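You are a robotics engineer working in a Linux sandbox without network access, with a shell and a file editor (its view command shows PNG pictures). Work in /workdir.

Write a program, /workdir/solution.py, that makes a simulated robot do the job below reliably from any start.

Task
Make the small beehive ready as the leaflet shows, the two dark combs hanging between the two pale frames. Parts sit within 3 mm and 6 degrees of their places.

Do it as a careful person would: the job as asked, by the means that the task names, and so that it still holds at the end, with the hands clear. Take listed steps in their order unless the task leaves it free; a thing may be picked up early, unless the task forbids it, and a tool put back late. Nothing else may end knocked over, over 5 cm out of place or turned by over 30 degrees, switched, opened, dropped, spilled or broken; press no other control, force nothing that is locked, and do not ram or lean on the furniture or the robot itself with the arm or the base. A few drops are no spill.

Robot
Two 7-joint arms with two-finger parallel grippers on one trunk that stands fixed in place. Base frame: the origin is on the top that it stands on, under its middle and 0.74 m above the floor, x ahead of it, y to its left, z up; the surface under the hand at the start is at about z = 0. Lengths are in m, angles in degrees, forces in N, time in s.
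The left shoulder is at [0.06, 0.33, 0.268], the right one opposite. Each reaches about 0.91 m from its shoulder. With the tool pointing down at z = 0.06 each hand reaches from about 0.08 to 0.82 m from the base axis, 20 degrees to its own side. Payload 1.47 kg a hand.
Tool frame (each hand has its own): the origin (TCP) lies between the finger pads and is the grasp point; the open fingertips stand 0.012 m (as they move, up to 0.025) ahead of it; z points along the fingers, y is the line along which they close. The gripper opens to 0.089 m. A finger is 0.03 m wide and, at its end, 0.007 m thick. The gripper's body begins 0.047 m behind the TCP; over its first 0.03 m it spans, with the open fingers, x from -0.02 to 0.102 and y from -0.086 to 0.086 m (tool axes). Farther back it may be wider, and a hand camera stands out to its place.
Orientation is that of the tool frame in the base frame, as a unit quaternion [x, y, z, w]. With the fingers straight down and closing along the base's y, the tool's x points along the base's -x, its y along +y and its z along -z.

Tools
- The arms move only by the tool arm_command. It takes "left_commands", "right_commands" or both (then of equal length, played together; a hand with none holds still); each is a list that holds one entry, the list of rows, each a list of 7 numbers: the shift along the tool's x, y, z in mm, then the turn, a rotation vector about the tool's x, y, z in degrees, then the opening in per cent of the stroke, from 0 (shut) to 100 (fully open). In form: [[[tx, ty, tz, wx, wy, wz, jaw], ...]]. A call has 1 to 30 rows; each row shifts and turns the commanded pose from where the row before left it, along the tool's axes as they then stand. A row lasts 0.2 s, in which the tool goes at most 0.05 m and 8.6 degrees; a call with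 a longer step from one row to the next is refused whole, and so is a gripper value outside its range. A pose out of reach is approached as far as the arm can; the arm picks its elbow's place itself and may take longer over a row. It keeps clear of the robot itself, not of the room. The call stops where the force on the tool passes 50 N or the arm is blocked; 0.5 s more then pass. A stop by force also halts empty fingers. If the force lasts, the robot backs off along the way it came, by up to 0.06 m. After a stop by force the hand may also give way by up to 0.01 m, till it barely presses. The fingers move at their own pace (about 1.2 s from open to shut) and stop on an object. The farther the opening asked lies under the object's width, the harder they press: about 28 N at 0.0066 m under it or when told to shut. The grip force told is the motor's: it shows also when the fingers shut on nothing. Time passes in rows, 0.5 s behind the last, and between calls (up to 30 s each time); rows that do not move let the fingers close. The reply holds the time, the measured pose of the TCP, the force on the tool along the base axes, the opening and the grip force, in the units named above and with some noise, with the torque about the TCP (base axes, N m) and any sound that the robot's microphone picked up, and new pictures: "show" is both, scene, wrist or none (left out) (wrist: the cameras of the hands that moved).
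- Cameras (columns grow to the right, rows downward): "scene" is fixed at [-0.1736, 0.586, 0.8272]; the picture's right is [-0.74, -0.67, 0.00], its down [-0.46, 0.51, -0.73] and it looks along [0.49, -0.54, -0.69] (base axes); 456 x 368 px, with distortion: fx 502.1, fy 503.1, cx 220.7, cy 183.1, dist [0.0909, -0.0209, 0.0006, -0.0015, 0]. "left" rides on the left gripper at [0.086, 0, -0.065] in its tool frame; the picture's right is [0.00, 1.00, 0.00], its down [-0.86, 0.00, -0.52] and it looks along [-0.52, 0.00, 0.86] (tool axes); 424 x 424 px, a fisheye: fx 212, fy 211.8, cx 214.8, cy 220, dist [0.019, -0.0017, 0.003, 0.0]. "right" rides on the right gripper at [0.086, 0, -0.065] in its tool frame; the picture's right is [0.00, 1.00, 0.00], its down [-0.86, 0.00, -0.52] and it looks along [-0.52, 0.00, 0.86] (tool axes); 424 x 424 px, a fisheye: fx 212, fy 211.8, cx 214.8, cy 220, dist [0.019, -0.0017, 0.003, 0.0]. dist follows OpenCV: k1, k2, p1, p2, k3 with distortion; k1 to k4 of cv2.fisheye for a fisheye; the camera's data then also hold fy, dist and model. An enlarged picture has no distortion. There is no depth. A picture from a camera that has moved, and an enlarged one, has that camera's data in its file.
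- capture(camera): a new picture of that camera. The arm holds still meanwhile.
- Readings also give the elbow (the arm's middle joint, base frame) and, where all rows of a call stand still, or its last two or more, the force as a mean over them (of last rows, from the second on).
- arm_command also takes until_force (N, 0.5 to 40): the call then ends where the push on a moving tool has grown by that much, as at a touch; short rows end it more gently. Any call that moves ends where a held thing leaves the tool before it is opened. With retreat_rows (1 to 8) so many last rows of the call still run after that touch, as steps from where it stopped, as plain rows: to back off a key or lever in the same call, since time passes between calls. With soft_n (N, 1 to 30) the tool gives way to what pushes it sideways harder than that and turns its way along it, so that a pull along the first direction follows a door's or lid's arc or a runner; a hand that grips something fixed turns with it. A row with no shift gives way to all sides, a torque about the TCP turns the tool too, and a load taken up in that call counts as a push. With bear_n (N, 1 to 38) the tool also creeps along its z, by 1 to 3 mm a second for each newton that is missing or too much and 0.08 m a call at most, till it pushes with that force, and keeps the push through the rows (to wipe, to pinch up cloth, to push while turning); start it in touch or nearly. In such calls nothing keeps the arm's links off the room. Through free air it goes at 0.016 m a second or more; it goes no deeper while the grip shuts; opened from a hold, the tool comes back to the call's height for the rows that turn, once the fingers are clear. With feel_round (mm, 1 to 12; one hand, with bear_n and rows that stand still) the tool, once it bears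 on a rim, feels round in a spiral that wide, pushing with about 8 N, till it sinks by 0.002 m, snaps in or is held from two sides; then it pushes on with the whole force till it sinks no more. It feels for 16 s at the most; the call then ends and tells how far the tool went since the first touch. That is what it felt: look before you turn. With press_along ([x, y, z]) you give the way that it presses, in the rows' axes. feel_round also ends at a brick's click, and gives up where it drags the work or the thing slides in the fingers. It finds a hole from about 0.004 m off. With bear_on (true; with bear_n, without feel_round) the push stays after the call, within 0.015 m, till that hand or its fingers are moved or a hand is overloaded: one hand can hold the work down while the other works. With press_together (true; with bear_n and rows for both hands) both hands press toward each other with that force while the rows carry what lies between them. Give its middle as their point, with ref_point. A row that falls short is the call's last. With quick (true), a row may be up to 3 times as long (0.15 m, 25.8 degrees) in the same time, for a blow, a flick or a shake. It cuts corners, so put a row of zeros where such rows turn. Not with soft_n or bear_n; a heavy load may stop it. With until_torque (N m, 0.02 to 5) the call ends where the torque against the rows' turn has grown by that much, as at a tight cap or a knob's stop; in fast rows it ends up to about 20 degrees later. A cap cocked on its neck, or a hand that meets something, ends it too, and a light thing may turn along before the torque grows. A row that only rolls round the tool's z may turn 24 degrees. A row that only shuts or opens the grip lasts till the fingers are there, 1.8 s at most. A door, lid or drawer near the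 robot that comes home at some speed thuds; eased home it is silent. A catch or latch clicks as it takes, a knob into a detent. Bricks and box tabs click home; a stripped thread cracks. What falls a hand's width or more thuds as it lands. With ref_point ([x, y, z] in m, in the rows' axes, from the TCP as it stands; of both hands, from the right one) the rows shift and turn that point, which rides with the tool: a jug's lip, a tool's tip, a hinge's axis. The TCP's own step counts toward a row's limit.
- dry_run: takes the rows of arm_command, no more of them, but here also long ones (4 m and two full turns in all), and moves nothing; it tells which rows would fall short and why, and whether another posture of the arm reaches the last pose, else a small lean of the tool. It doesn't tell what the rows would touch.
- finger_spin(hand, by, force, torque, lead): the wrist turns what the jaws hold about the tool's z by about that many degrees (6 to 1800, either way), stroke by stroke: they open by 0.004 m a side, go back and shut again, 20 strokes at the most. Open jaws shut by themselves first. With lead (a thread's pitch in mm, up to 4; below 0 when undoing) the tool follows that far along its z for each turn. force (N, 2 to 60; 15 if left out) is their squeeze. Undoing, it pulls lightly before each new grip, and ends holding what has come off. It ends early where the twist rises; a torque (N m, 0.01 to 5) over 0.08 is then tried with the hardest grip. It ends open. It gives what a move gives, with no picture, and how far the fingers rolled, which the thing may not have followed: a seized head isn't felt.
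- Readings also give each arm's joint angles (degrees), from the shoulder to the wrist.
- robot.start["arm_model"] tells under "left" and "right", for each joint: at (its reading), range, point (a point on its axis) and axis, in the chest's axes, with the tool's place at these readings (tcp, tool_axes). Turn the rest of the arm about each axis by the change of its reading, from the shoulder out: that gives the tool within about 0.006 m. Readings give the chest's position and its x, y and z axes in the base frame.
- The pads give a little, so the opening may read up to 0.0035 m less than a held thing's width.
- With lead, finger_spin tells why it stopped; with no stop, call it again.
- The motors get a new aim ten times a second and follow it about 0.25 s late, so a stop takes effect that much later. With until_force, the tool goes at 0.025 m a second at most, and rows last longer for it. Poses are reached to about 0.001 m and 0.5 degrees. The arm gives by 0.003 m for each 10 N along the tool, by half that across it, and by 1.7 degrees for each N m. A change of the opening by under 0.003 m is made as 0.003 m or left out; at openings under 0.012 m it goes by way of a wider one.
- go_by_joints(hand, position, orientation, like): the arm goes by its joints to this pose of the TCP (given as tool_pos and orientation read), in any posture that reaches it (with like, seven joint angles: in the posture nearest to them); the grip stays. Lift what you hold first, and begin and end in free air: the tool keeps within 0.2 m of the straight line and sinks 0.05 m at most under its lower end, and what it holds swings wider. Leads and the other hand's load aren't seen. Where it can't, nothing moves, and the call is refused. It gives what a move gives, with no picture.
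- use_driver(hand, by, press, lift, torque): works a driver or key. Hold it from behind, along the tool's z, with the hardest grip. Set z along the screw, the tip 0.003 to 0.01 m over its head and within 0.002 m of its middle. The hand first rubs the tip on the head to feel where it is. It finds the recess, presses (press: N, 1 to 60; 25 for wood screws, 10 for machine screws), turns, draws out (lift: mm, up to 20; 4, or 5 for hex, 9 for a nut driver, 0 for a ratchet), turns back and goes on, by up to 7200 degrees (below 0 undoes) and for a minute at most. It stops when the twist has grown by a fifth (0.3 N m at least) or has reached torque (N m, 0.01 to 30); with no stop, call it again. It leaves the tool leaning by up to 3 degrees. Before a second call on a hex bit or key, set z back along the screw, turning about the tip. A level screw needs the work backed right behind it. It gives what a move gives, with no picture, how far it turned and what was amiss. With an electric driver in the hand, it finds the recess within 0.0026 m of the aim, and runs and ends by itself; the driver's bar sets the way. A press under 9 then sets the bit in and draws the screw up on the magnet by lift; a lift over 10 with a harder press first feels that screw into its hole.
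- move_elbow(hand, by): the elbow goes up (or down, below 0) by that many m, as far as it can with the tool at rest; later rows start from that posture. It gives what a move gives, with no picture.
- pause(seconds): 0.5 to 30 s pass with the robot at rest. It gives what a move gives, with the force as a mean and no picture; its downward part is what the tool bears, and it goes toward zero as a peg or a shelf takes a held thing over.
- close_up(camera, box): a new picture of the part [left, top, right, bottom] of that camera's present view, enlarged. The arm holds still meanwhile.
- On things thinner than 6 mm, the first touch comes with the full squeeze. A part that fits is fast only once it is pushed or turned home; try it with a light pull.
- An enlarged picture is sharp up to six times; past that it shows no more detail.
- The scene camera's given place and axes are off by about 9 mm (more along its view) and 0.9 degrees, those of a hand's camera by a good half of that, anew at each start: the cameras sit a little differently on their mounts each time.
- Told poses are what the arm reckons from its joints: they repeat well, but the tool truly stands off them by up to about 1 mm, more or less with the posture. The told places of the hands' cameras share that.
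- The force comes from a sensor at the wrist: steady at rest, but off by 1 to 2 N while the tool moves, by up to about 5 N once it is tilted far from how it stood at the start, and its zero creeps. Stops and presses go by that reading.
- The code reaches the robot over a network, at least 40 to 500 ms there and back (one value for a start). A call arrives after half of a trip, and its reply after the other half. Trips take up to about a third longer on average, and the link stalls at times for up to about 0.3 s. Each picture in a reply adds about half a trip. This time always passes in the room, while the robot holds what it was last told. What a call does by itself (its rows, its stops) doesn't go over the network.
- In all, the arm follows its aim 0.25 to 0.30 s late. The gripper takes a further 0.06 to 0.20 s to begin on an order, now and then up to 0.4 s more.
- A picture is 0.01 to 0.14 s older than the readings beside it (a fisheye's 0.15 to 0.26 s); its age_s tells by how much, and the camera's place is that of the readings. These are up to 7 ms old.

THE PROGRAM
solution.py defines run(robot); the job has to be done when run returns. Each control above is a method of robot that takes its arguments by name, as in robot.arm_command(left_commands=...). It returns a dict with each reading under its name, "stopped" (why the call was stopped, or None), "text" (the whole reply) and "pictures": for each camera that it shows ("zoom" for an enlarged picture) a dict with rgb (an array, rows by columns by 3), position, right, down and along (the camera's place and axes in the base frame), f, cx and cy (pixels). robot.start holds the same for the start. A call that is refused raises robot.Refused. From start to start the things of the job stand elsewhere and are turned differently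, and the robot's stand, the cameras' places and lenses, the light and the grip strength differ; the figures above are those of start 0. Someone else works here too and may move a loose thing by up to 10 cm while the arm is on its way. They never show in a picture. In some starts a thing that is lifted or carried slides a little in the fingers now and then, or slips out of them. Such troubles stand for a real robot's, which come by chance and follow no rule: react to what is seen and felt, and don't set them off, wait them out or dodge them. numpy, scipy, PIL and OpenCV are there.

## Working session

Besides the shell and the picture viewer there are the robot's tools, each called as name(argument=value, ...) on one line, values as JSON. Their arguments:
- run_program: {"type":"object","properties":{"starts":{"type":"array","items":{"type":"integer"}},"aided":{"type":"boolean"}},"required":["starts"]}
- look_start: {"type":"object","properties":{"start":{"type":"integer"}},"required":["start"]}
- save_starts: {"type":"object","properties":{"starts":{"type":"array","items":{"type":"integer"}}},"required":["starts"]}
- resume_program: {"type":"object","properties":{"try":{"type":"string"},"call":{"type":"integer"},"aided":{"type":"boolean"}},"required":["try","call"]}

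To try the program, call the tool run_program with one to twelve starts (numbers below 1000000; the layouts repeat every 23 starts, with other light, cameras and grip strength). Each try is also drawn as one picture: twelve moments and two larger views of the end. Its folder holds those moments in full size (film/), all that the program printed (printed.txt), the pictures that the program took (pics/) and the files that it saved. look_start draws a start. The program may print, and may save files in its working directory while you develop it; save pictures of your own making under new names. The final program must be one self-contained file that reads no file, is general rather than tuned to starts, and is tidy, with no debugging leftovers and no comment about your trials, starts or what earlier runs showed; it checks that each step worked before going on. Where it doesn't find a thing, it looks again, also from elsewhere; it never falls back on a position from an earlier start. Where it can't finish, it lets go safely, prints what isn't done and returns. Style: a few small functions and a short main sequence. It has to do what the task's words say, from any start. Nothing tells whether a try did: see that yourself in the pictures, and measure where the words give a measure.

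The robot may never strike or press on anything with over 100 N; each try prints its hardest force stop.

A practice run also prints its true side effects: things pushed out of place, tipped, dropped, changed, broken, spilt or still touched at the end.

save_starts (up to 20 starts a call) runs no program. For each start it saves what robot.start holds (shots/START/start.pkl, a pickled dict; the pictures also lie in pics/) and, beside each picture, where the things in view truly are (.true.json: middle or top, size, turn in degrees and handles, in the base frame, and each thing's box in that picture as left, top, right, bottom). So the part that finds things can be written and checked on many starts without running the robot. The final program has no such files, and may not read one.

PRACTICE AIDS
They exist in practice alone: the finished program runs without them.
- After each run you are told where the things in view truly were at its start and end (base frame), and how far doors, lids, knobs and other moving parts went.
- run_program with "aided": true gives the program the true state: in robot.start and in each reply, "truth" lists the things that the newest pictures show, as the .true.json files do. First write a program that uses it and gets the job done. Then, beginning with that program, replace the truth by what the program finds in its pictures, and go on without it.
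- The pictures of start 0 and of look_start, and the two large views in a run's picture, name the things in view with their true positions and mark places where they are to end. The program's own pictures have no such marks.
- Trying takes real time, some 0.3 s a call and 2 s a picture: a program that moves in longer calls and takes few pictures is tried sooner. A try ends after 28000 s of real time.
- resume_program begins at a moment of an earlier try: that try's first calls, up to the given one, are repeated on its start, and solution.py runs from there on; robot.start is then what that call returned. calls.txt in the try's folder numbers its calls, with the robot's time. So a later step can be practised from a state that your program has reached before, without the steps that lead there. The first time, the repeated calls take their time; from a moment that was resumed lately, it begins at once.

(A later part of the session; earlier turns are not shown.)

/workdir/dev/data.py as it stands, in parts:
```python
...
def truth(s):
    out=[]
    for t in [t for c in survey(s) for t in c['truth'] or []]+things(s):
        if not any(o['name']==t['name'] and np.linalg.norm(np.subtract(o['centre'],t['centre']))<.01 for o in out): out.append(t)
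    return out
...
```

```bash
cd /workdir; cat src/f_job.py; cat dev/debug_tail.py dev/build.py dev/logs.py dev/cmp.py dev/t_plan.py dev/data.py
```

```text
# ---------------------------------------------------------------- the job

LOOKOUTS = (150, 620), (330, 580), (380, 320), (400, 50), (160, 80)     # the first is the rest place
NUDGES = np.array([(x, y, 0) for x, y in product(range(-2, 3), repeat=2) if x * x + y * y < 5])


class Part(Thing):
    """A thing with its place on a base. Entry is how far above it the way gets narrow."""

    def __init__(self, name, shape, base, place, entry):
        super().__init__(name, shape)
        self.base, self.entry = base, entry
        self.places = [shift(*place) @ turn("z", yaw) for yaw in range(0, 360, max(30, shape.period))]


class Bench:
    """The two arms and all that stands on the table."""

    def __init__(self, robot):
        self.arms = Arm(robot, "left", 1), Arm(robot, "right", -1)
        self.hive = hive = Thing("hive", HIVE)
        self.holder, self.leaflet = Thing("frame holder", HOLDER), Thing("leaflet", LEAFLET)
        self.cage_stand = Thing("cage stand", CAGE_STAND)
        self.excluder = Part("queen excluder", EXCLUDER, hive, (48, 0, 12), 89)
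        self.trough = Part("feeder trough", TROUGH, hive, (81.5, 0, 12), 98)
        self.floats = [Part("float", FLOAT, self.trough, (0, 25 * s, 2.3), 68) for s in SIDES]
        self.frames = [Part("comb" if shape is COMB else "pale frame", shape, hive, (x, 0, 22.5), 12)
                       for shape, x in zip((FOUNDATION, COMB, COMB, FOUNDATION), FRAME_PLACES)]
        self.slide = Part("entrance slide", SLIDE, hive, (-40, -68.8, 11.5), 38)
        self.crown = Part("crown board", CROWN, hive, (0, 0, 112), 8)
        self.bung = Part("feed bung", BUNG, self.crown, (81.5, 0, 2.5), 6)
        self.cage = Part("queen cage", CAGE, self.crown, (-31, 0, -30), 38)
        self.roof = Part("roof", ROOF, hive, (0, 0, 106), 15)
        self.parts = [self.excluder, self.trough, *self.floats, *self.frames, self.slide,
                      self.crown, self.bung, self.cage, self.roof]
        self.things = [Thing("stand", STAND, np.eye(4)), hive, self.holder, self.leaflet, self.cage_stand, *self.parts]

    def others(self, *left_out):
        return [thing for thing in self.things if thing.local is not None and thing not in left_out]

    def partner(self, arm):
        return self.arms[arm is self.arms[0]]

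    def travel(self, arm, goal):
        other = self.partner(arm)
        for angles in route(arm, goal, [*self.others(arm.load), *other.hand]):
            arm.jump(angles)

    def look_out(self, arm, x, y):
        goal = shift(x, y * arm.side, 400) @ down(180)
        if norm(between(arm.T, goal)) > 5:
            self.travel(arm, goal)

    def park(self, arm):
        self.look_out(arm, *LOOKOUTS[0])

    def survey(self):
        """Views of the whole table."""
        views = []
        for arm in self.arms:
            self.park(self.partner(arm))
            for place in LOOKOUTS:
                self.look_out(arm, *place)
                views.append(arm.look())
            arm.camera.table = table_colour(views[-len(LOOKOUTS):])
        return views

    def calibrate(self, arm, views):
        """Learn how the camera sits, from views of the hive taken from three sides."""
        self.park(self.partner(arm))
        bearing = np.degrees(np.arctan2(*(self.hive.middle - arm.chain.shoulder)[1::-1]))
        close = []
        for yaw, height in ((80, 270), (180, 210), (280, 270)):
            goal = shift(*self.hive.middle[:2], height) @ down(bearing + yaw) @ shift(x=-20)
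            if strain(arm.chain, [goal], arm.gap, self.others()) < np.inf:
                self.travel(arm, goal)
                close.append(arm.look(self.hive.points))
        calibrate(arm.camera, self.hive, close, [view for view in views if view.camera is arm.camera])

    def find_frames(self, views):
        """Find the holder, and by their colour which of its frames are the combs."""
        full = Thing("full holder", FULL_HOLDER)
        find(full, views, self.others())
        self.holder.T = shift(z=-full.T[2, 3]) @ full.T
        darkness = {}
        for x in HOLDER_PLACES:
            bar = apply(full.T, [[(x, y, 106) for y in range(-40, 41, 10)]])
            darkness[x] = sum((sample(view.likeness("comb") - view.likeness("pale"), at) * view.inside(at)).sum()
                              for view in views for at in [view.project(bar)])
        slots = sorted(darkness, key=darkness.get)
        for frame, x in zip(self.frames, (slots[0], slots[2], slots[3], slots[1])):
            frame.local, frame.carrier = shift(x, 0, 18), self.holder
        self.excluder.local, self.excluder.carrier = shift(-67.5, 0, 12), self.holder

    def find_all(self):
        for arm in self.arms:
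            arm.move(shift(z=max(0, 400 - arm.T[2, 3])) @ arm.T, 40)
        views = self.survey()
        find(self.hive, views, self.others())
        find(self.leaflet, views, self.others(), range(-116, -63, 4))
        for arm in self.arms[::-1]:
            self.calibrate(arm, views)
        self.find_frames(views)
        for thing in (self.roof, self.crown, self.trough, self.slide, self.cage, *self.floats, self.bung, self.cage_stand):
            find(thing, views, self.others())

    def measure(self, thing, views, spread, axes=None, searches=2):
        hands = [part for arm in self.arms if arm.camera is not views[-1].camera for part in arm.hand]
        return fit(thing, views, spread, [*self.others(), *hands], axes, searches)

    def follow(self, thing, view, near, far, axes=None):
        """Correct a known pose; a far one counts only if it fits clearly better."""
        share, T = self.measure(thing, [view], near, axes, 0), thing.T
        other = self.measure(thing, [view], far, axes, 3)
        if other < share + 0.07:
            thing.T = T
        return max(share, other)

    def take(self, arm, part, grasp):
        """Come over the part, look twice on the way to it, and grip it."""
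        height, tilt = (2, 2) if part.shape is SLIDE else (0.3, 0.2) if part.carrier is self.holder else (2, 0.3)
        arm.grip(grasp.gap)
        self.travel(arm, backed(part.T @ grasp.T, grasp.gap))
        views = [arm.look(part.points)]
        self.measure(part, views, (3, 3, height, tilt, tilt, 3), searches=3)
        arm.move(part.T @ grasp.T @ shift(z=-40))
        views.append(arm.look(part.points))
        self.follow(part, views[1], (1, 1, height / 2, tilt, tilt, 1), (3, 3, height, tilt, tilt, 3))
        self.measure(part, views, (1, 1, height, tilt, tilt, 1), searches=0)
        arm.align(part.T @ grasp.T @ shift(z=-24))
        if not arm.slide((part.T @ grasp.T - arm.T)[:3, 3].round(), 3, until_force=4):
            raise Trouble("the fingers met something")
        arm.grip(0)
        if not -4.5 < arm.gap - grasp.width < 1.5:
            raise Trouble("the grip missed")
        part.rest_on(arm)
        arm.load = part
        apart = between(np.eye(4), part.local @ grasp.T) * (0, 1, 0, 1, 0, part.shape.period == 180 or part.shape.period == 360)
        part.local = inv(twist(apart)) @ part.local

    def lift(self, arm):
        height = (lifted(arm.T, arm.load.local, arm.load.shape) - arm.T)[2, 3]
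        if not (arm.slide((0, 0, 24), 4) and arm.slide((0, 0, height - 24), 12)):
            raise Trouble("it did not come up")

    def let_go(self, arm, grasp):
        arm.load = None
        arm.grip(grasp.gap)
        arm.move(arm.T @ shift(z=-24), 6)
        arm.move(backed(arm.T, arm.gap))

    def put(self, arm, grasp, place):
        """Bring the load over its place, look at both, and ease it home."""
        part = arm.load
        off_wall = -7 * (part.shape is SLIDE)

        def above(y, z):
            return part.base.T @ shift(0, y, z) @ place @ inv(part.local)

        def lead():
            return apply(part.local, (0, 0, 78 if part in self.frames else 0))

        def height():
            return (apply(arm.T, lead()) - apply(above(0, 0), lead()))[2]

        def lower(z, step, force):
            return height() < z + 0.5 or arm.slide((0, 0, z - height()), step, until_force=force)

        self.travel(arm, lifted(above(off_wall, 0), part.local, part.shape))
        for y, z in ((off_wall, part.entry + 10), (0, part.entry + 4)):
            view = arm.look(np.r_[part.points, apply(part.base.T @ place, part.shape.points)])
            self.follow(part, view, (0.7, 0.5, 0.5, 0.3, 0.5, 0.5), (3, 0.1, 3, 0.1, 3, 0.1), arm.T @ shift(z=15))
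            self.follow(self.hive, view, (1, 1, 0.5, 0, 0, 0.5), (3, 3, 0.5, 0, 0, 2))
            if part.base is not self.hive:
                self.measure(part.base, [view], (0.5, 0.5, 0.5, 0, 0, 0.5), searches=0)
            arm.align(above(y, height()), lead())
            if not lower(z, 5, 5):
                raise Trouble("it met something")
        miss, last = (apply(above(0, height()), lead()) - apply(arm.T, lead())), None
        for nudge in sorted(NUDGES, key=lambda nudge: norm(nudge - miss)):
            arm.slide(nudge if last is None else nudge - last + (0, 0, 2))
            last = nudge
            if lower(max(4, part.entry - 14), 1.5, 3) and lower(4, 5, 5):
                lower(-3, 1, 3)
            if height() < min(3.5, part.entry / 2):
                break
        else:
            raise Trouble("it would not go in")
        part.T = shift(z=-height()) @ part.T
        part.rest_on(part.base)
        self.let_go(arm, grasp)
        self.follow(part, arm.look(part.points), (1, 1, 0.5, 0.5, 0.5, 1), (2, 2, 2, 2, 2, 2))

    def install(self, part):
        goals = [part.base.T @ place for place in part.places]
        if part is self.slide:
            cost, giver, edges, arm, grasp, T = choose_handover(self.arms, part.T, goals[0], self.others(part))
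            goal = goals[0]
            if giver is None:
                raise Trouble("no arm can reach it")
            self.park(arm)
            self.take(giver, part, edges)
            self.lift(giver)
            self.travel(giver, T @ edges.T)
            self.take(arm, part, grasp)
            self.let_go(giver, edges)
            self.park(giver)
        else:
            cost, arm, grasp, goal = choose(self.arms, part.shape, part.T, GRASPS[part.shape], goals, self.others(part))
            if arm is None:
                raise Trouble("no arm can reach it")
            self.park(self.partner(arm))
            self.take(arm, part, grasp)
            self.lift(arm)
        self.put(arm, grasp, inv(part.base.T) @ goal)


def run(robot):
    bench = Bench(robot)
    bench.find_all()
    for part in bench.parts:
        bench.install(part)
    for arm in bench.arms:
        bench.park(arm)


# ================================================================ development logging
import pickle, time, traceback, sys
np.set_printoptions(linewidth=200, suppress=True, precision=1)
_L = dict(views=[], fits=[], lines=[]); _S = dict(clock=0, bench=None, truth=None, depth=0)
def _show(T): return np.r_[T[:3, 3], Rotation.from_matrix(T[:3, :3]).as_euler('ZYX', degrees=True)].round(1)
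def _say(*a): _L['lines'].append('%6.1f ' % _S['clock'] + ' '.join(map(str, a)))
_call = Arm.call
def _call2(self, control, **kw):
    r = _call(self, control, **kw); _S['clock'] = r['clock']
    if r.get('truth'): _S['truth'] = r['truth']
    if control in ('arm_command', 'go_by_joints'):
        rows = kw.get(self.name + '_commands', [[]])[0]
        sound = [l for l in r['text'].split('\n') if 'sound' in l.lower() or 'heard' in l.lower()]
        _say('   ', self.name[0], control[:2], len(rows), kw.get('until_force', ''), _show(self.T), 'gap %.1f' % self.gap, 'F', np.array(r[self.name + '_contact_force']),
             np.degrees(self.angles).round().astype(int) if control[0] == 'g' else '', 'STOP ' + r['stopped'].replace('the force on the tool changed by as much as was asked', 'touch').replace('stopped in ', '').split(';')[0] if r['stopped'] else '', *sound)
    return r
Arm.call = _call2
_vinit = View.__init__
def _vinit2(self, picture, camera, hand):
    _vinit(self, picture, camera, hand); self.n = len(_L['views'])
    p = dict(picture); p['rgb'] = cv2.imencode('.png', np.ascontiguousarray(p['rgb']))[1]
    arm = next((a for a in (_S['bench'].arms if _S['bench'] else []) if a.camera is camera), None)
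    _L['views'].append(dict(picture=p, T=hand.T, gap=arm.gap if arm else 89, arm=arm and arm.name, clock=_S['clock'], truth=_S['truth']))
View.__init__ = _vinit2
_names = {id(v): k for k, v in list(globals().items()) if isinstance(v, Shape)}
_fit = fit
def fit(thing, views, spread, others=(), axes=None, searches=2, camera=None):
    T0 = thing.T; m0 = [v.camera.mount for v in views]
    q = _fit(thing, views, spread, others, axes, searches, camera)
    if not _S['depth']:
        A = shift(*apply(T0, thing.shape.middle)) if axes is None else axes
        _say('fit#%d' % len(_L['fits']), thing.name, [v.n for v in views], 'share %.2f' % q, 'd', between(A, thing.T @ inv(T0) @ A), 'at', _show(thing.T),
             between(np.eye(4), camera.mount).round(2) if camera else '')
        _L['fits'].append(dict(name=thing.name, shape=_names[id(thing.shape)], T0=T0, T=thing.T, views=[v.n for v in views], spread=spread, axes=axes, searches=searches, share=q, m0=m0,
            mounts=[v.camera.mount for v in views], tables=[v.camera.table for v in views], others=[(o.name, _names.get(id(o.shape)), o.T) for o in others if o is not thing]))
    return q
_find = find
def find(thing, views, *a, **k):
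    _S['depth'] += 1; t = time.process_time()
    try: q = _find(thing, views, *a, **k)
    finally: _S['depth'] -= 1
    _say('find', thing.name, 'share %.2f' % q, None if thing.local is None else _show(thing.T), '%.1fs' % (time.process_time() - t)); return q
_tinit = Trouble.__init__
def _tinit2(self, *a): _tinit(self, *a); _say('TROUBLE', *a); print('%.0f' % _S['clock'], _S.get('part'), 'trouble:', *a)
Trouble.__init__ = _tinit2
_binit = Bench.__init__
def _binit2(self, robot):
    _binit(self, robot); _S['bench'] = self
    if ONLY: self.parts = [p for p in self.parts if p.name.split()[-1] in ONLY]
Bench.__init__ = _binit2
_install = Bench.install
def _install2(self, part):
    _S['part'] = part.name; _say('=====', part.name, None if part.local is None else _show(part.T))
    try: _install(self, part)
    except Trouble:
        if part is self.slide and not any(a.load for a in self.arms) and SKIP: return
        raise
    e = min((between(p, inv(part.base.T) @ part.T) for p in part.places), key=lambda e: abs(e[5])); _say('done', part.name, e)
Bench.install = _install2
_run = run
class _Spy:
    def __init__(s, robot): s.r = robot
    def __getattr__(s, k):
        f = getattr(s.r, k)
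        if k not in ('capture', 'close_up'): return f
        def g(**kw):
            r = f(**kw); _S['truth'] = r.get('truth'); return r
        return g
def run(robot):
    try: _run(_Spy(robot))
    except Exception as e:
        _say(traceback.format_exc() if not isinstance(e, Trouble) else ''); print('ENDED', repr(e), traceback.format_exc().split('\n')[-5:-2] if not isinstance(e, Trouble) else '')
    finally:
        pickle.dump(_L, open('log.pkl', 'wb')); open('log.txt', 'w').write('\n'.join(_L['lines']) + '\n')
import glob,sys
s=''.join(open(f).read()+('\n' if i<9 else '') for i,f in enumerate(sorted(glob.glob('/workdir/src/[a-y]_*.py')))).rstrip('\n')+'\n'
if 'final' not in sys.argv:
    s+=open('/workdir/dev/debug_tail.py').read()+'ONLY = %r\nSKIP = %r\n'%([a for a in sys.argv[1:] if a!='skip'],'skip' in sys.argv)
open('/workdir/solution.py','w').write(s); compile(s,'solution.py','exec'); print(len(s.split('\n')),'lines')
from core import *
import pickle,os
def rundir(r,s): return glob.glob('/workdir/runs/%03d_start%d'%(int(r),int(s)))[0]
def load(r,s): return pickle.load(open(rundir(r,s)+'/log.pkl','rb'))
def mkview(L,n,mount,table,cam=None):
    v=L['views'][n]; p=dict(v['picture']); p['rgb']=cv2.imdecode(p['rgb'],1)
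    if cam is None: cam=Camera(); cam.mount,cam.table=mount,table
    return View(p,cam,hand_at(v['T'],v['gap'])[0])
def mkfit(L,i):
    f=L['fits'][i]; V=[mkview(L,n,m,t) for n,m,t in zip(f['views'],f['mounts'],f['tables'])]
    return Thing(f['name'],globals()[f['shape']],f['T']),V,[Thing(n,globals()[s] if s else fingers_shape(50),T) for n,s,T in f['others']],f
if __name__=='__main__':
    L=load(*sys.argv[1:3]); ims=[]; k=float(os.environ.get('K',1))
    for a in sys.argv[3:]:
        if a[0]=='v': ims.append(cv2.resize(mkview(L,int(a[1:]),np.eye(4),None).rgb,None,fx=k,fy=k,interpolation=cv2.INTER_CUBIC)); continue
        fs=[mkfit(L,int(i)) for i in a.split('+')]
        ims.append(overlay(fs[0][1][-1],[f[0] for f in fs],k,[o for o in fs[0][2] if o.name not in [f[0].name for f in fs]]))
    sheet(ims,int(os.environ.get('C',3)))
from logs import *
NM={'pale frame':'foundation frame','comb':'comb frame','float':'cork float','roof':'hive roof'}
def compare(L,only=None):
    last={}
    for i,f in enumerate(L['fits']): last[(f['views'][-1],f['name'])]=i
    first={}
    for i,f in enumerate(L['fits']): first.setdefault((f['views'][-1],f['name']),i)
    for (n,name),i in last.items():
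        if name=='hive' or (only and only not in name): continue
        f=L['fits'][i]; sh=globals()[f['shape']]; mid=(sh.low+sh.high)/2; T0=L['fits'][first[n,name]]['T0']
        tr=[t for t in L['views'][n]['truth'] or [] if t['name']==NM.get(name,name)]
        if not tr: continue
        t=min(tr,key=lambda t:norm(np.multiply(t['centre'],1000)-apply(f['T'],mid))); c=np.multiply(t['centre'],1000); R=L['views'][n]['T'][:3,:3]
        print('v%d #%d %-15s'%(n,i,name),'z%4.0f'%c[2],'true-prior(tool)',((c-apply(T0,mid))@R).round(1),'true-fit',((c-apply(f['T'],mid))@R).round(1),'dyaw %.0f'%wrap(t['yaw']-show(f['T'])[3],min(sh.period,180)),'tilt',t['tilt'],'share %.2f'%f['share'])
if __name__=='__main__': compare(load(*sys.argv[1:3]),*sys.argv[3:])
from core import *
from data import truth
import pickle,time,sys
st=pickle.load(open('/workdir/shots/0/start.pkl','rb'))
class R: start=st
SH={'hive box':'hive','frame holder':'holder','hive roof':'roof','crown board':'crown','leaflet':'leaflet','feeder trough':'trough','entrance slide':'slide','queen cage':'cage','feed bung':'bung','cage holder':'cage_stand','queen excluder':'excluder'}
def bench(s):
    B=Bench(R); L={'cork float':list(B.floats),'comb frame':B.frames[1:3],'foundation frame':B.frames[::3]}
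    for t in truth(s):
        th=getattr(B,SH[t['name']]) if t['name'] in SH else L[t['name']].pop() if t['name'] in L else None
        if th: th.T=shift(t['centre'][0]*1000,t['centre'][1]*1000,max(0,t['foot_top_z'][0])*1000)@turn('z',t['yaw'])@(shift(0,14.5) if th is B.hive else th.shape.rest)
    return B
def upto(B,last):
    for p in B.parts[:B.parts.index(last)]: p.T=p.base.T@p.places[0]
if __name__=='__main__':
  for s in map(int,sys.argv[1:] or range(23)):
    B=bench(s); upto(B,B.slide); t0=time.time()
    c,g,e,a,k,T=choose_handover(B.arms,B.slide.T,B.hive.T@B.slide.places[0],B.others(B.slide))
    print(s,round(c,1) ,*((g.name,SIDE_EDGES.index(e),e.cost,GRASPS[SLIDE].index(k),show(T)) if g else ()),round(time.time()-t0,1),flush=True)
import glob,pickle,json,numpy as np
from layouts import things
RUNS={int(r.split('start')[1])%23:r for r in sorted(glob.glob('/workdir/runs/01[012]_start*'))}
def survey(s): return pickle.load(open(RUNS[s]+'/log.pkl','rb'))
def truth(s):
    out=[]
    for t in [t for c in survey(s) for t in c['truth'] or []]+things(s):
        if not any(o['name']==t['name'] and np.linalg.norm(np.subtract(o['centre'],t['centre']))<.01 for o in out): out.append(t)
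    return out
if __name__=='__main__':
    from vis import sheet
    import cv2
    for s in range(23): print(s,len(truth(s)),[(t['name'],t['centre'][:2],t['yaw']) for t in truth(s) if t['name'] in('leaflet','honey crock','cage holder','frame holder')])
    ims=[]
    for s in range(23):
        im=survey(s)[3 if s%2 else 7]['rgb'][:250,30:400].copy(); cv2.putText(im,str(s),(5,20),0,.7,(255,255,255),2); ims.append(im)
    sheet(ims,5)
```

View /workdir/start0/pics/000_scene.png

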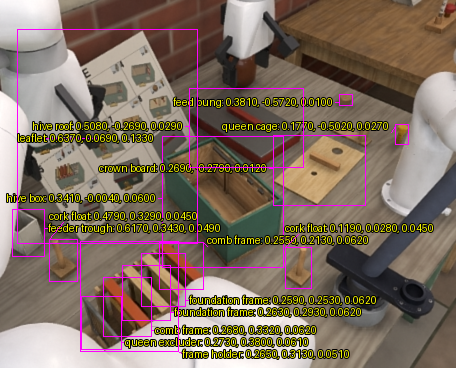

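View /workdir/pics/a.png

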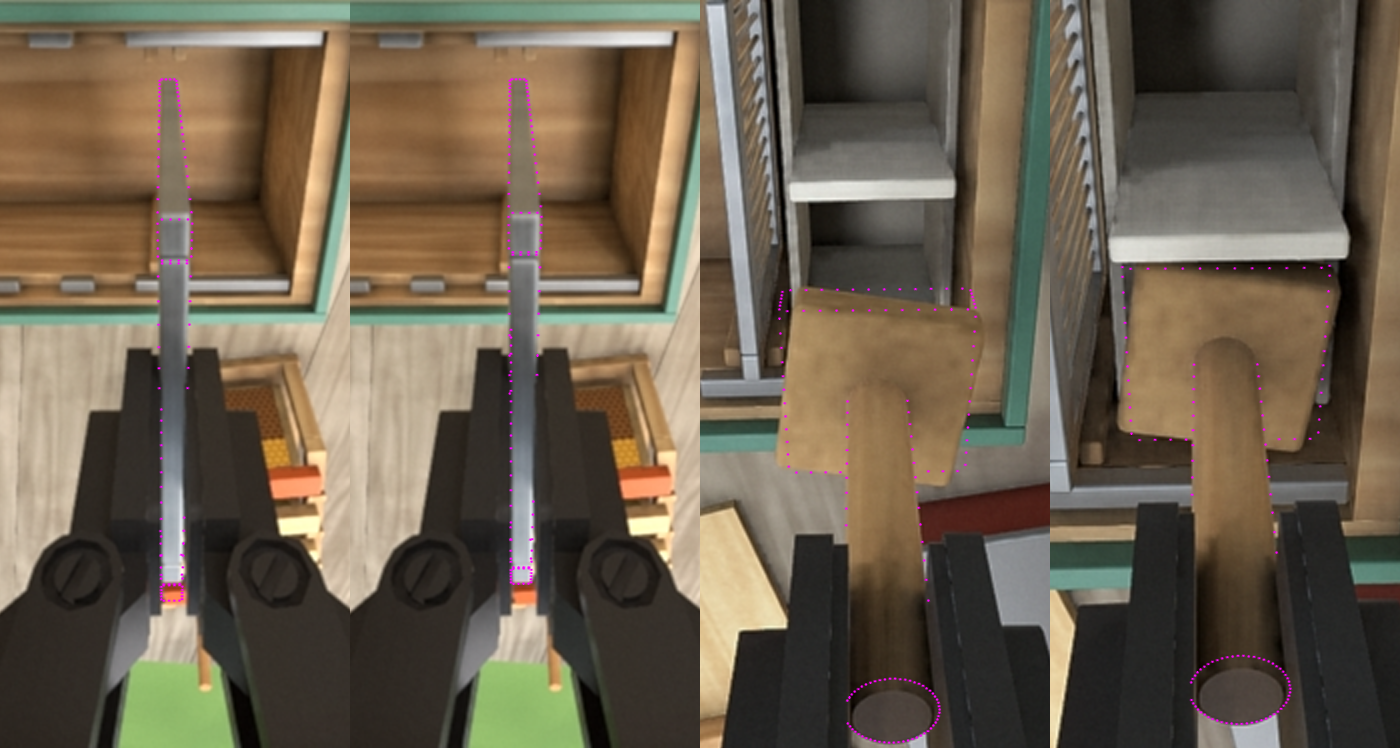

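```bash
cd /workdir/dev; python3 -c "
from data import *
for t in truth(0): print(t)
"; cat core.py vis.py; ls ../runs/016_start5 ../runs/016_start5/film; cat ../runs/016_start5/printed.txt
```

```text
{'name': 'hive box', 'centre': [0.341, -0.004, 0.06], 'size': [0.246, 0.165, 0.12], 'yaw': -13.0, 'tilt': 0, 'foot_top_z': [0.0, 0.12]}
{'name': 'foundation frame', 'centre': [0.259, 0.253, 0.062], 'size': [0.018, 0.114, 0.088], 'yaw': -96.0, 'tilt': 0, 'foot_top_z': [0.018, 0.106]}
{'name': 'comb frame', 'centre': [0.268, 0.333, 0.062], 'size': [0.02, 0.114, 0.088], 'yaw': -96.0, 'tilt': 0, 'foot_top_z': [0.018, 0.106]}
{'name': 'comb frame', 'centre': [0.255, 0.213, 0.062], 'size': [0.02, 0.114, 0.088], 'yaw': -96.0, 'tilt': 0, 'foot_top_z': [0.018, 0.106]}
{'name': 'foundation frame', 'centre': [0.263, 0.293, 0.062], 'size': [0.018, 0.114, 0.088], 'yaw': -96.0, 'tilt': 0, 'foot_top_z': [0.018, 0.106]}
{'name': 'queen excluder', 'centre': [0.273, 0.38, 0.061], 'size': [0.005, 0.102, 0.098], 'yaw': -96.0, 'tilt': 0, 'foot_top_z': [0.012, 0.11]}
{'name': 'entrance slide', 'centre': [0.29, 0.475, 0.005], 'size': [0.05, 0.018, 0.06], 'yaw': -15.0, 'tilt': 71, 'foot_top_z': [-0.014, 0.023]}
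{'name': 'feeder trough', 'centre': [0.617, 0.343, 0.049], 'size': [0.047, 0.1, 0.097], 'yaw': 99.0, 'tilt': 0, 'foot_top_z': [0.0, 0.097]}
{'name': 'cork float', 'centre': [0.119, 0.028, 0.045], 'size': [0.038, 0.038, 0.09], 'yaw': -89.0, 'tilt': 0, 'foot_top_z': [0.0, 0.09]}
{'name': 'cork float', 'centre': [0.479, 0.329, 0.045], 'size': [0.038, 0.038, 0.09], 'yaw': -179.0, 'tilt': 0, 'foot_top_z': [0.0, 0.09]}
{'name': 'crown board', 'centre': [0.269, -0.279, 0.012], 'size': [0.232, 0.122, 0.023], 'yaw': -87.0, 'tilt': 0, 'foot_top_z': [0.0, 0.023]}
{'name': 'queen cage', 'centre': [0.177, -0.502, 0.027], 'size': [0.024, 0.024, 0.054], 'yaw': -133.0, 'tilt': 0, 'foot_top_z': [0.0, 0.054]}
{'name': 'feed bung', 'centre': [0.381, -0.571, 0.01], 'size': [0.036, 0.036, 0.02], 'yaw': 16.0, 'tilt': 0, 'foot_top_z': [0.0, 0.021]}
{'name': 'hive roof', 'centre': [0.509, -0.269, 0.029], 'size': [0.27, 0.16, 0.057], 'yaw': 176.0, 'tilt': 0, 'foot_top_z': [0.0, 0.057]}
{'name': 'cage holder', 'centre': [0.282, -0.445, 0.025], 'size': [0.036, 0.104, 0.05], 'yaw': -90.0, 'tilt': 0, 'foot_top_z': [0.0, 0.05]}
{'name': 'frame holder', 'centre': [0.265, 0.313, 0.051], 'size': [0.24, 0.128, 0.101], 'yaw': -96.0, 'tilt': 0, 'foot_top_z': [0.0, 0.101]}
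{'name': 'leaflet', 'centre': [0.637, 0.069, 0.133], 'size': [0.42, 0.193, 0.265], 'yaw': -81.0, 'tilt': 0, 'foot_top_z': [0.0, 0.265]}
import glob,sys
for f in sorted(glob.glob('/workdir/src/[a-y]_*.py')): exec(compile(open(f).read(),f,'exec'))
np.set_printoptions(linewidth=200,suppress=True,precision=2)
from PIL import Image
def sheet(ims,cols,out='/workdir/pics/a.png'):
    ims=list(ims); h=max(i.shape[0] for i in ims); w=max(i.shape[1] for i in ims)
    W=np.zeros((h*((len(ims)+cols-1)//cols),w*min(cols,len(ims)),3),np.uint8)
    for n,i in enumerate(ims): W[n//cols*h:n//cols*h+i.shape[0],n%cols*w:n%cols*w+i.shape[1]]=i
    Image.fromarray(W).save(out)
def overlay(v,things,k=1.5,others=()):
    im=cv2.resize(v.rgb,None,fx=k,fy=k,interpolation=cv2.INTER_CUBIC)
    for t,c in zip(things,[(255,0,255),(0,255,255),(0,0,255)]*9):
        for p in (Trace(t,v,[o for o in (*things,*others) if o is not t]).pixels+.5)*k-.5: cv2.circle(im,tuple((p*16).astype(int)),10,c,-1,cv2.LINE_AA,4)
    return im
def show(T): return np.r_[T[:3,3],Rotation.from_matrix(T[:3,:3]).as_euler('ZYX',degrees=True)].round(2)
"measuring tools (development only); lengths in mm in models"
import numpy as np, cv2, pickle
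from scipy.spatial.transform import Rotation as Rot
from PIL import Image
inv=np.linalg.inv
def pose(p=(0,0,0),R=None):
    T=np.eye(4); T[:3,3]=p
    if R is not None: T[:3,:3]=R
    return T
def rot(ax,deg): return pose(R=Rot.from_euler(ax,deg,degrees=True).as_matrix())
def twist(v): return pose(v[:3],Rot.from_rotvec(v[3:6]).as_matrix())
def tf(T,P): return P@T[:3,:3].T+T[:3,3]
class View:
    def __init__(s,c,e=np.zeros(6),d=.4):
        s.c=c; s.rgb=c['rgb']; s.told=pose(c['position'],Rot.from_matrix(np.array([c['right'],c['down'],c['along']]).T).as_matrix())
        s.e=e; s.own=np.zeros(6); s.k=c.get('dist'); s.f=np.array([c['f'],c.get('fy',c['f'])]); s.c0=np.array([c['cx'],c['cy']])-(d if s.k is None else .6)
        s.img=cv2.GaussianBlur(cv2.cvtColor(s.rgb.astype(np.float32)/255,cv2.COLOR_RGB2Lab),(0,0),.8)*np.float32([1,2,2])
    @property
    def T(s): return s.told@twist(s.e)@twist(s.own)
    def proj(s,P):
        q=tf(inv(s.T),P)
        if s.k is None: return s.c0+s.f*q[:,:2]/np.maximum(q[:,2:],1e-3)
        r=np.hypot(q[:,0],q[:,1])+1e-12;t=np.arctan2(r,q[:,2]);k=s.k
        return s.c0+s.f*q[:,:2]*(t*(1+k[0]*t**2+k[1]*t**4+k[2]*t**6)/r)[:,None]
    def ray(s,uv):
        v=np.r_[(np.array(uv)-s.c0)/s.f,1]; return s.T[:3,3],s.T[:3,:3]@v/np.linalg.norm(v)
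def sample(img,uv):
    m=uv.reshape(-1,1,2).astype(np.float32); out=[cv2.remap(img,m[i:i+30000],None,cv2.INTER_LINEAR,borderMode=cv2.BORDER_REPLICATE) for i in range(0,len(m),30000)]
    return np.concatenate(out).reshape(*uv.shape[:-1],-1)
def box(x0,x1,y0,y1,z0,z1,**k):
    x0,x1=sorted((x0,x1));y0,y1=sorted((y0,y1))
    return dict(poly=np.array([[x0,y0],[x1,y0],[x1,y1],[x0,y1]])/1000,z=(z0/1000,z1/1000),**k)
def cyl(r,z0,z1,x=0,y=0,n=24,**k):
    a=np.arange(n)*2*np.pi/n
    return dict(poly=(np.c_[np.cos(a),np.sin(a)]*r+[x,y])/1000,z=(z0/1000,z1/1000),**k)
class Model:
    def __init__(s,solids,counts=None,step=.004):
        E=[];s.planes=[]; Z=np.array([0,0,1.])
        for so in solids:
            p=so['poly'];n=len(p);lo=np.c_[p,np.full(n,so['z'][0])];hi=np.c_[p,np.full(n,so['z'][1])]
            d=np.roll(lo,-1,0)-lo;N=np.c_[d[:,1],-d[:,0],np.zeros(n)];N/=np.linalg.norm(N,axis=1)[:,None]
            s.planes.append((np.r_[N,[Z,-Z]],np.r_[(N*lo).sum(1),so['z'][1],-so['z'][0]]))
            use=so.get('use','tbs')
            for i in range(n):
                if 't' in use:E.append((hi[i],hi[(i+1)%n],N[i],Z))
                if 'b' in use:E.append((lo[i],lo[(i+1)%n],N[i],-Z))
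                if 's' in use:E.append((lo[i],hi[i],N[i],N[i-1]))
        s.counts=counts or [max(1,int(np.linalg.norm(b-a)/step)) for a,b,_,_ in E]
        P=[];D=[];N1=[];N2=[]
        for (a,b,n1,n2),k in zip(E,s.counts):
            t=(np.arange(k)+.5)/k; P.append(a+np.outer(t,b-a)); D+=[(b-a)/(np.linalg.norm(b-a)+1e-12)]*k;N1+=[n1]*k;N2+=[n2]*k
        s.P=np.concatenate(P);s.D=np.array(D);s.N1=np.array(N1);s.N2=np.array(N2)
    def hidden(s,eye,P,m=.0002):
        hid=np.zeros(len(P),bool); d=eye-P
        for N,c in s.planes:
            den=d@N.T; num=c-m-P@N.T
            with np.errstate(all='ignore'): t=num/den
            t0=np.where(den<0,t,0).max(1); t1=np.where(den>=0,t,1).min(1)
            hid|=np.maximum(t0,0)<t1
        return hid
    def visible(s,v,T):
        eye=tf(inv(T),v.T[:3,3]); d=eye-s.P; f1=(d*s.N1).sum(1)>0; f2=(d*s.N2).sum(1)>0
        sharp=(s.N1*s.N2).sum(1)<.5
        i=np.flatnonzero(np.where(sharp,f1|f2,f1!=f2))
        i=i[~s.hidden(eye,s.P[i]+.0003*(s.N1[i]+s.N2[i]))]
        uv=v.proj(tf(T,s.P[i])); return i[((uv>4)&(uv<419)).all(1)]
def match(v,P,D,r):
    uv=v.proj(P); t=v.proj(P+D*1e-3)-uv; t/=np.linalg.norm(t,axis=1)[:,None]+1e-9; n=np.c_[-t[:,1],t[:,0]]
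    s=np.arange(-r-1.5,r+1.6,.5)
    pr=sum(sample(v.img,uv[:,None]+n[:,None]*s[:,None]+t[:,None]*k) for k in(-1.5,0,1.5))/3
    g=np.linalg.norm(pr[:,2:]-pr[:,:-2],axis=2); s=s[1:-1]
    pk=(g[:,1:-1]>=g[:,2:])&(g[:,1:-1]>g[:,:-2])
    sc=np.where(pk,np.minimum(g[:,1:-1],12)*np.exp(-.5*(s[1:-1]/(.7*r))**2),0)
    j=sc.argmax(1)+1; a=np.arange(len(j)); g0,g1,g2=g[a,j-1],g[a,j],g[a,j+1]
    off=s[j]+.25*(g0-g2)/np.minimum(g0-2*g1+g2,-1e-6)
    w=np.clip((g1-1)/4,0,1)*(sc.max(1)>0)
    return uv+n*np.clip(off,-r-1,r+1)[:,None],n,w
def adjust(make,par,free,items,radii=(6,4,3,2,2),cal=None,own=0,dof=(0,1,5),prior=2.,verbose=True):
    """items: list of [T, views]; cal: list of calibration arrays to be freed; own: per view sigma (m, rad)"""
    m0=Model(make(par)); views=[v for T,vs in items for v in vs]; dof=list(dof); par0=dict(par)
    for r in radii:
        m=Model(make(par),m0.counts); obs=[]
        for k,(T,vs) in enumerate(items):
            for v in vs:
                i=m.visible(v,T)
                if len(i): obs.append((k,v,i,*match(v,tf(T,m.P[i]),m.D[i],r)))
        def res(P=None,only=None):
            P=m.P if P is None else P
            return np.concatenate([((v.proj(tf(items[k][0],P[i]))-q)*n).sum(1) if only is None or v is only else base[a] for a,(k,v,i,q,n,w) in enumerate(obs)])
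        base=[((v.proj(tf(items[k][0],m.P[i]))-q)*n).sum(1) for k,v,i,q,n,w in obs]
        r0=res(); w=np.concatenate([o[5] for o in obs]); J=[];pri=[];cur=[]
        for f in free:
            J.append((res(Model(make({**par,f:par[f]+.01}),m0.counts).P)-r0)/.01); pri.append(prior);cur.append(0)
        for it in items:
            for d in dof:
                T=it[0]; it[0]=T@twist(np.eye(6)[d]*1e-5) if d!=5 or len(dof)>3 else pose(T[:3,3])@twist(np.eye(6)[5]*1e-5)@pose(R=T[:3,:3]);
                if len(dof)<=3 and d<3: it[0]=pose(np.eye(3)[d]*1e-5)@T
                J.append((res()-r0)/1e-5); it[0]=T; pri.append(1.);cur.append(0)
        for e in cal or []:
            for d in range(6): e[d]+=1e-5; J.append((res()-r0)/1e-5); e[d]-=1e-5; pri.append(.01);cur.append(e[d])
        if own:
            for v in views:
                for d in range(6): v.own[d]+=1e-5; J.append((res(only=v)-r0)/1e-5); v.own[d]-=1e-5; pri.append(own[d//3]*.15);cur.append(v.own[d])
        J=np.array(J).T; pri=np.array(pri); x=np.zeros(len(pri)); sc=max(.5,r/4)
        for _ in range(6):
            ww=w/(1+((r0+J@x)/sc)**2); H=J.T@(J*ww[:,None])+np.diag(1/pri**2)
            x=-np.linalg.solve(H,J.T@(ww*r0)+np.array(cur)/pri**2)
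        sd=np.sqrt(np.diag(inv(H))); a=0
        for f in free: par[f]+=x[a];a+=1
        for it in items:
            d=np.zeros(6); d[dof]=x[a:a+len(dof)];a+=len(dof); T=it[0]
            it[0]=T@twist(d) if len(dof)>3 else pose(T[:3,3]+d[:3])@twist(np.r_[0,0,0,d[3:]])@pose(R=T[:3,:3])
        for e in cal or []: e+=x[a:a+6];a+=6
        if own:
            for v in views: v.own+=x[a:a+6];a+=6
    if verbose:
        print('median px',np.median(abs(r0[w>.5])).round(3),'n',(w>.5).sum(),'of',len(w))
        print({f:(round(float(par[f]),2),round(float(s),2)) for f,s in zip(free,sd)})
        for T,_ in items: print((T[:3,3]*1000).round(2),Rot.from_matrix(T[:3,:3]).as_euler('ZYX',degrees=True).round(2))
        for e in cal or []: print('cal',(e[:3]*1000).round(2),np.degrees(e[3:]).round(3))
    return par
def overlay(v,m,T,k=2):
    im=cv2.resize(v.rgb,None,fx=k,fy=k,interpolation=cv2.INTER_CUBIC)
    i=m.visible(v,T)
    for p in (v.proj(tf(T,m.P[i]))+.5)*k-.5: cv2.circle(im,tuple((p*16).astype(int)),12,(255,0,255),-1,cv2.LINE_AA,4)
    return im
def sheet(ims,cols,out='/workdir/pics/a.png'):
    ims=list(ims); h=max(i.shape[0] for i in ims); w=max(i.shape[1] for i in ims)
    W=np.zeros((h*((len(ims)+cols-1)//cols),w*min(cols,len(ims)),3),np.uint8)
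    for n,i in enumerate(ims): W[n//cols*h:n//cols*h+i.shape[0],n%cols*w:n%cols*w+i.shape[1]]=i
    Image.fromarray(W).save(out)
def tri(obs,T=np.eye(4)):
    A=np.zeros((3,3));b=np.zeros(3)
    for v,uv in obs:
        o,d=v.ray(uv);M=np.eye(3)-np.outer(d,d);A+=M;b+=M@o
    return (tf(inv(T),np.linalg.solve(A,b))*1000).round(1)
def load(run): return pickle.load(open(f'/workdir/runs/{run}/log.pkl','rb'))
../runs/016_start5:
calls.txt
film
film.png
log.pkl
log.txt
pics
printed.txt
solution.py

../runs/016_start5/film:
00_0s.png
01_26s.png
02_51s.png
03_94s.png
04_118s.png
05_149s.png
06_194s.png
07_245s.png
08_306s.png
09_379s.png
10_469s.png
11_551s.png
551 crown board trouble: the grip missed
ENDED Trouble('the grip missed') 
```

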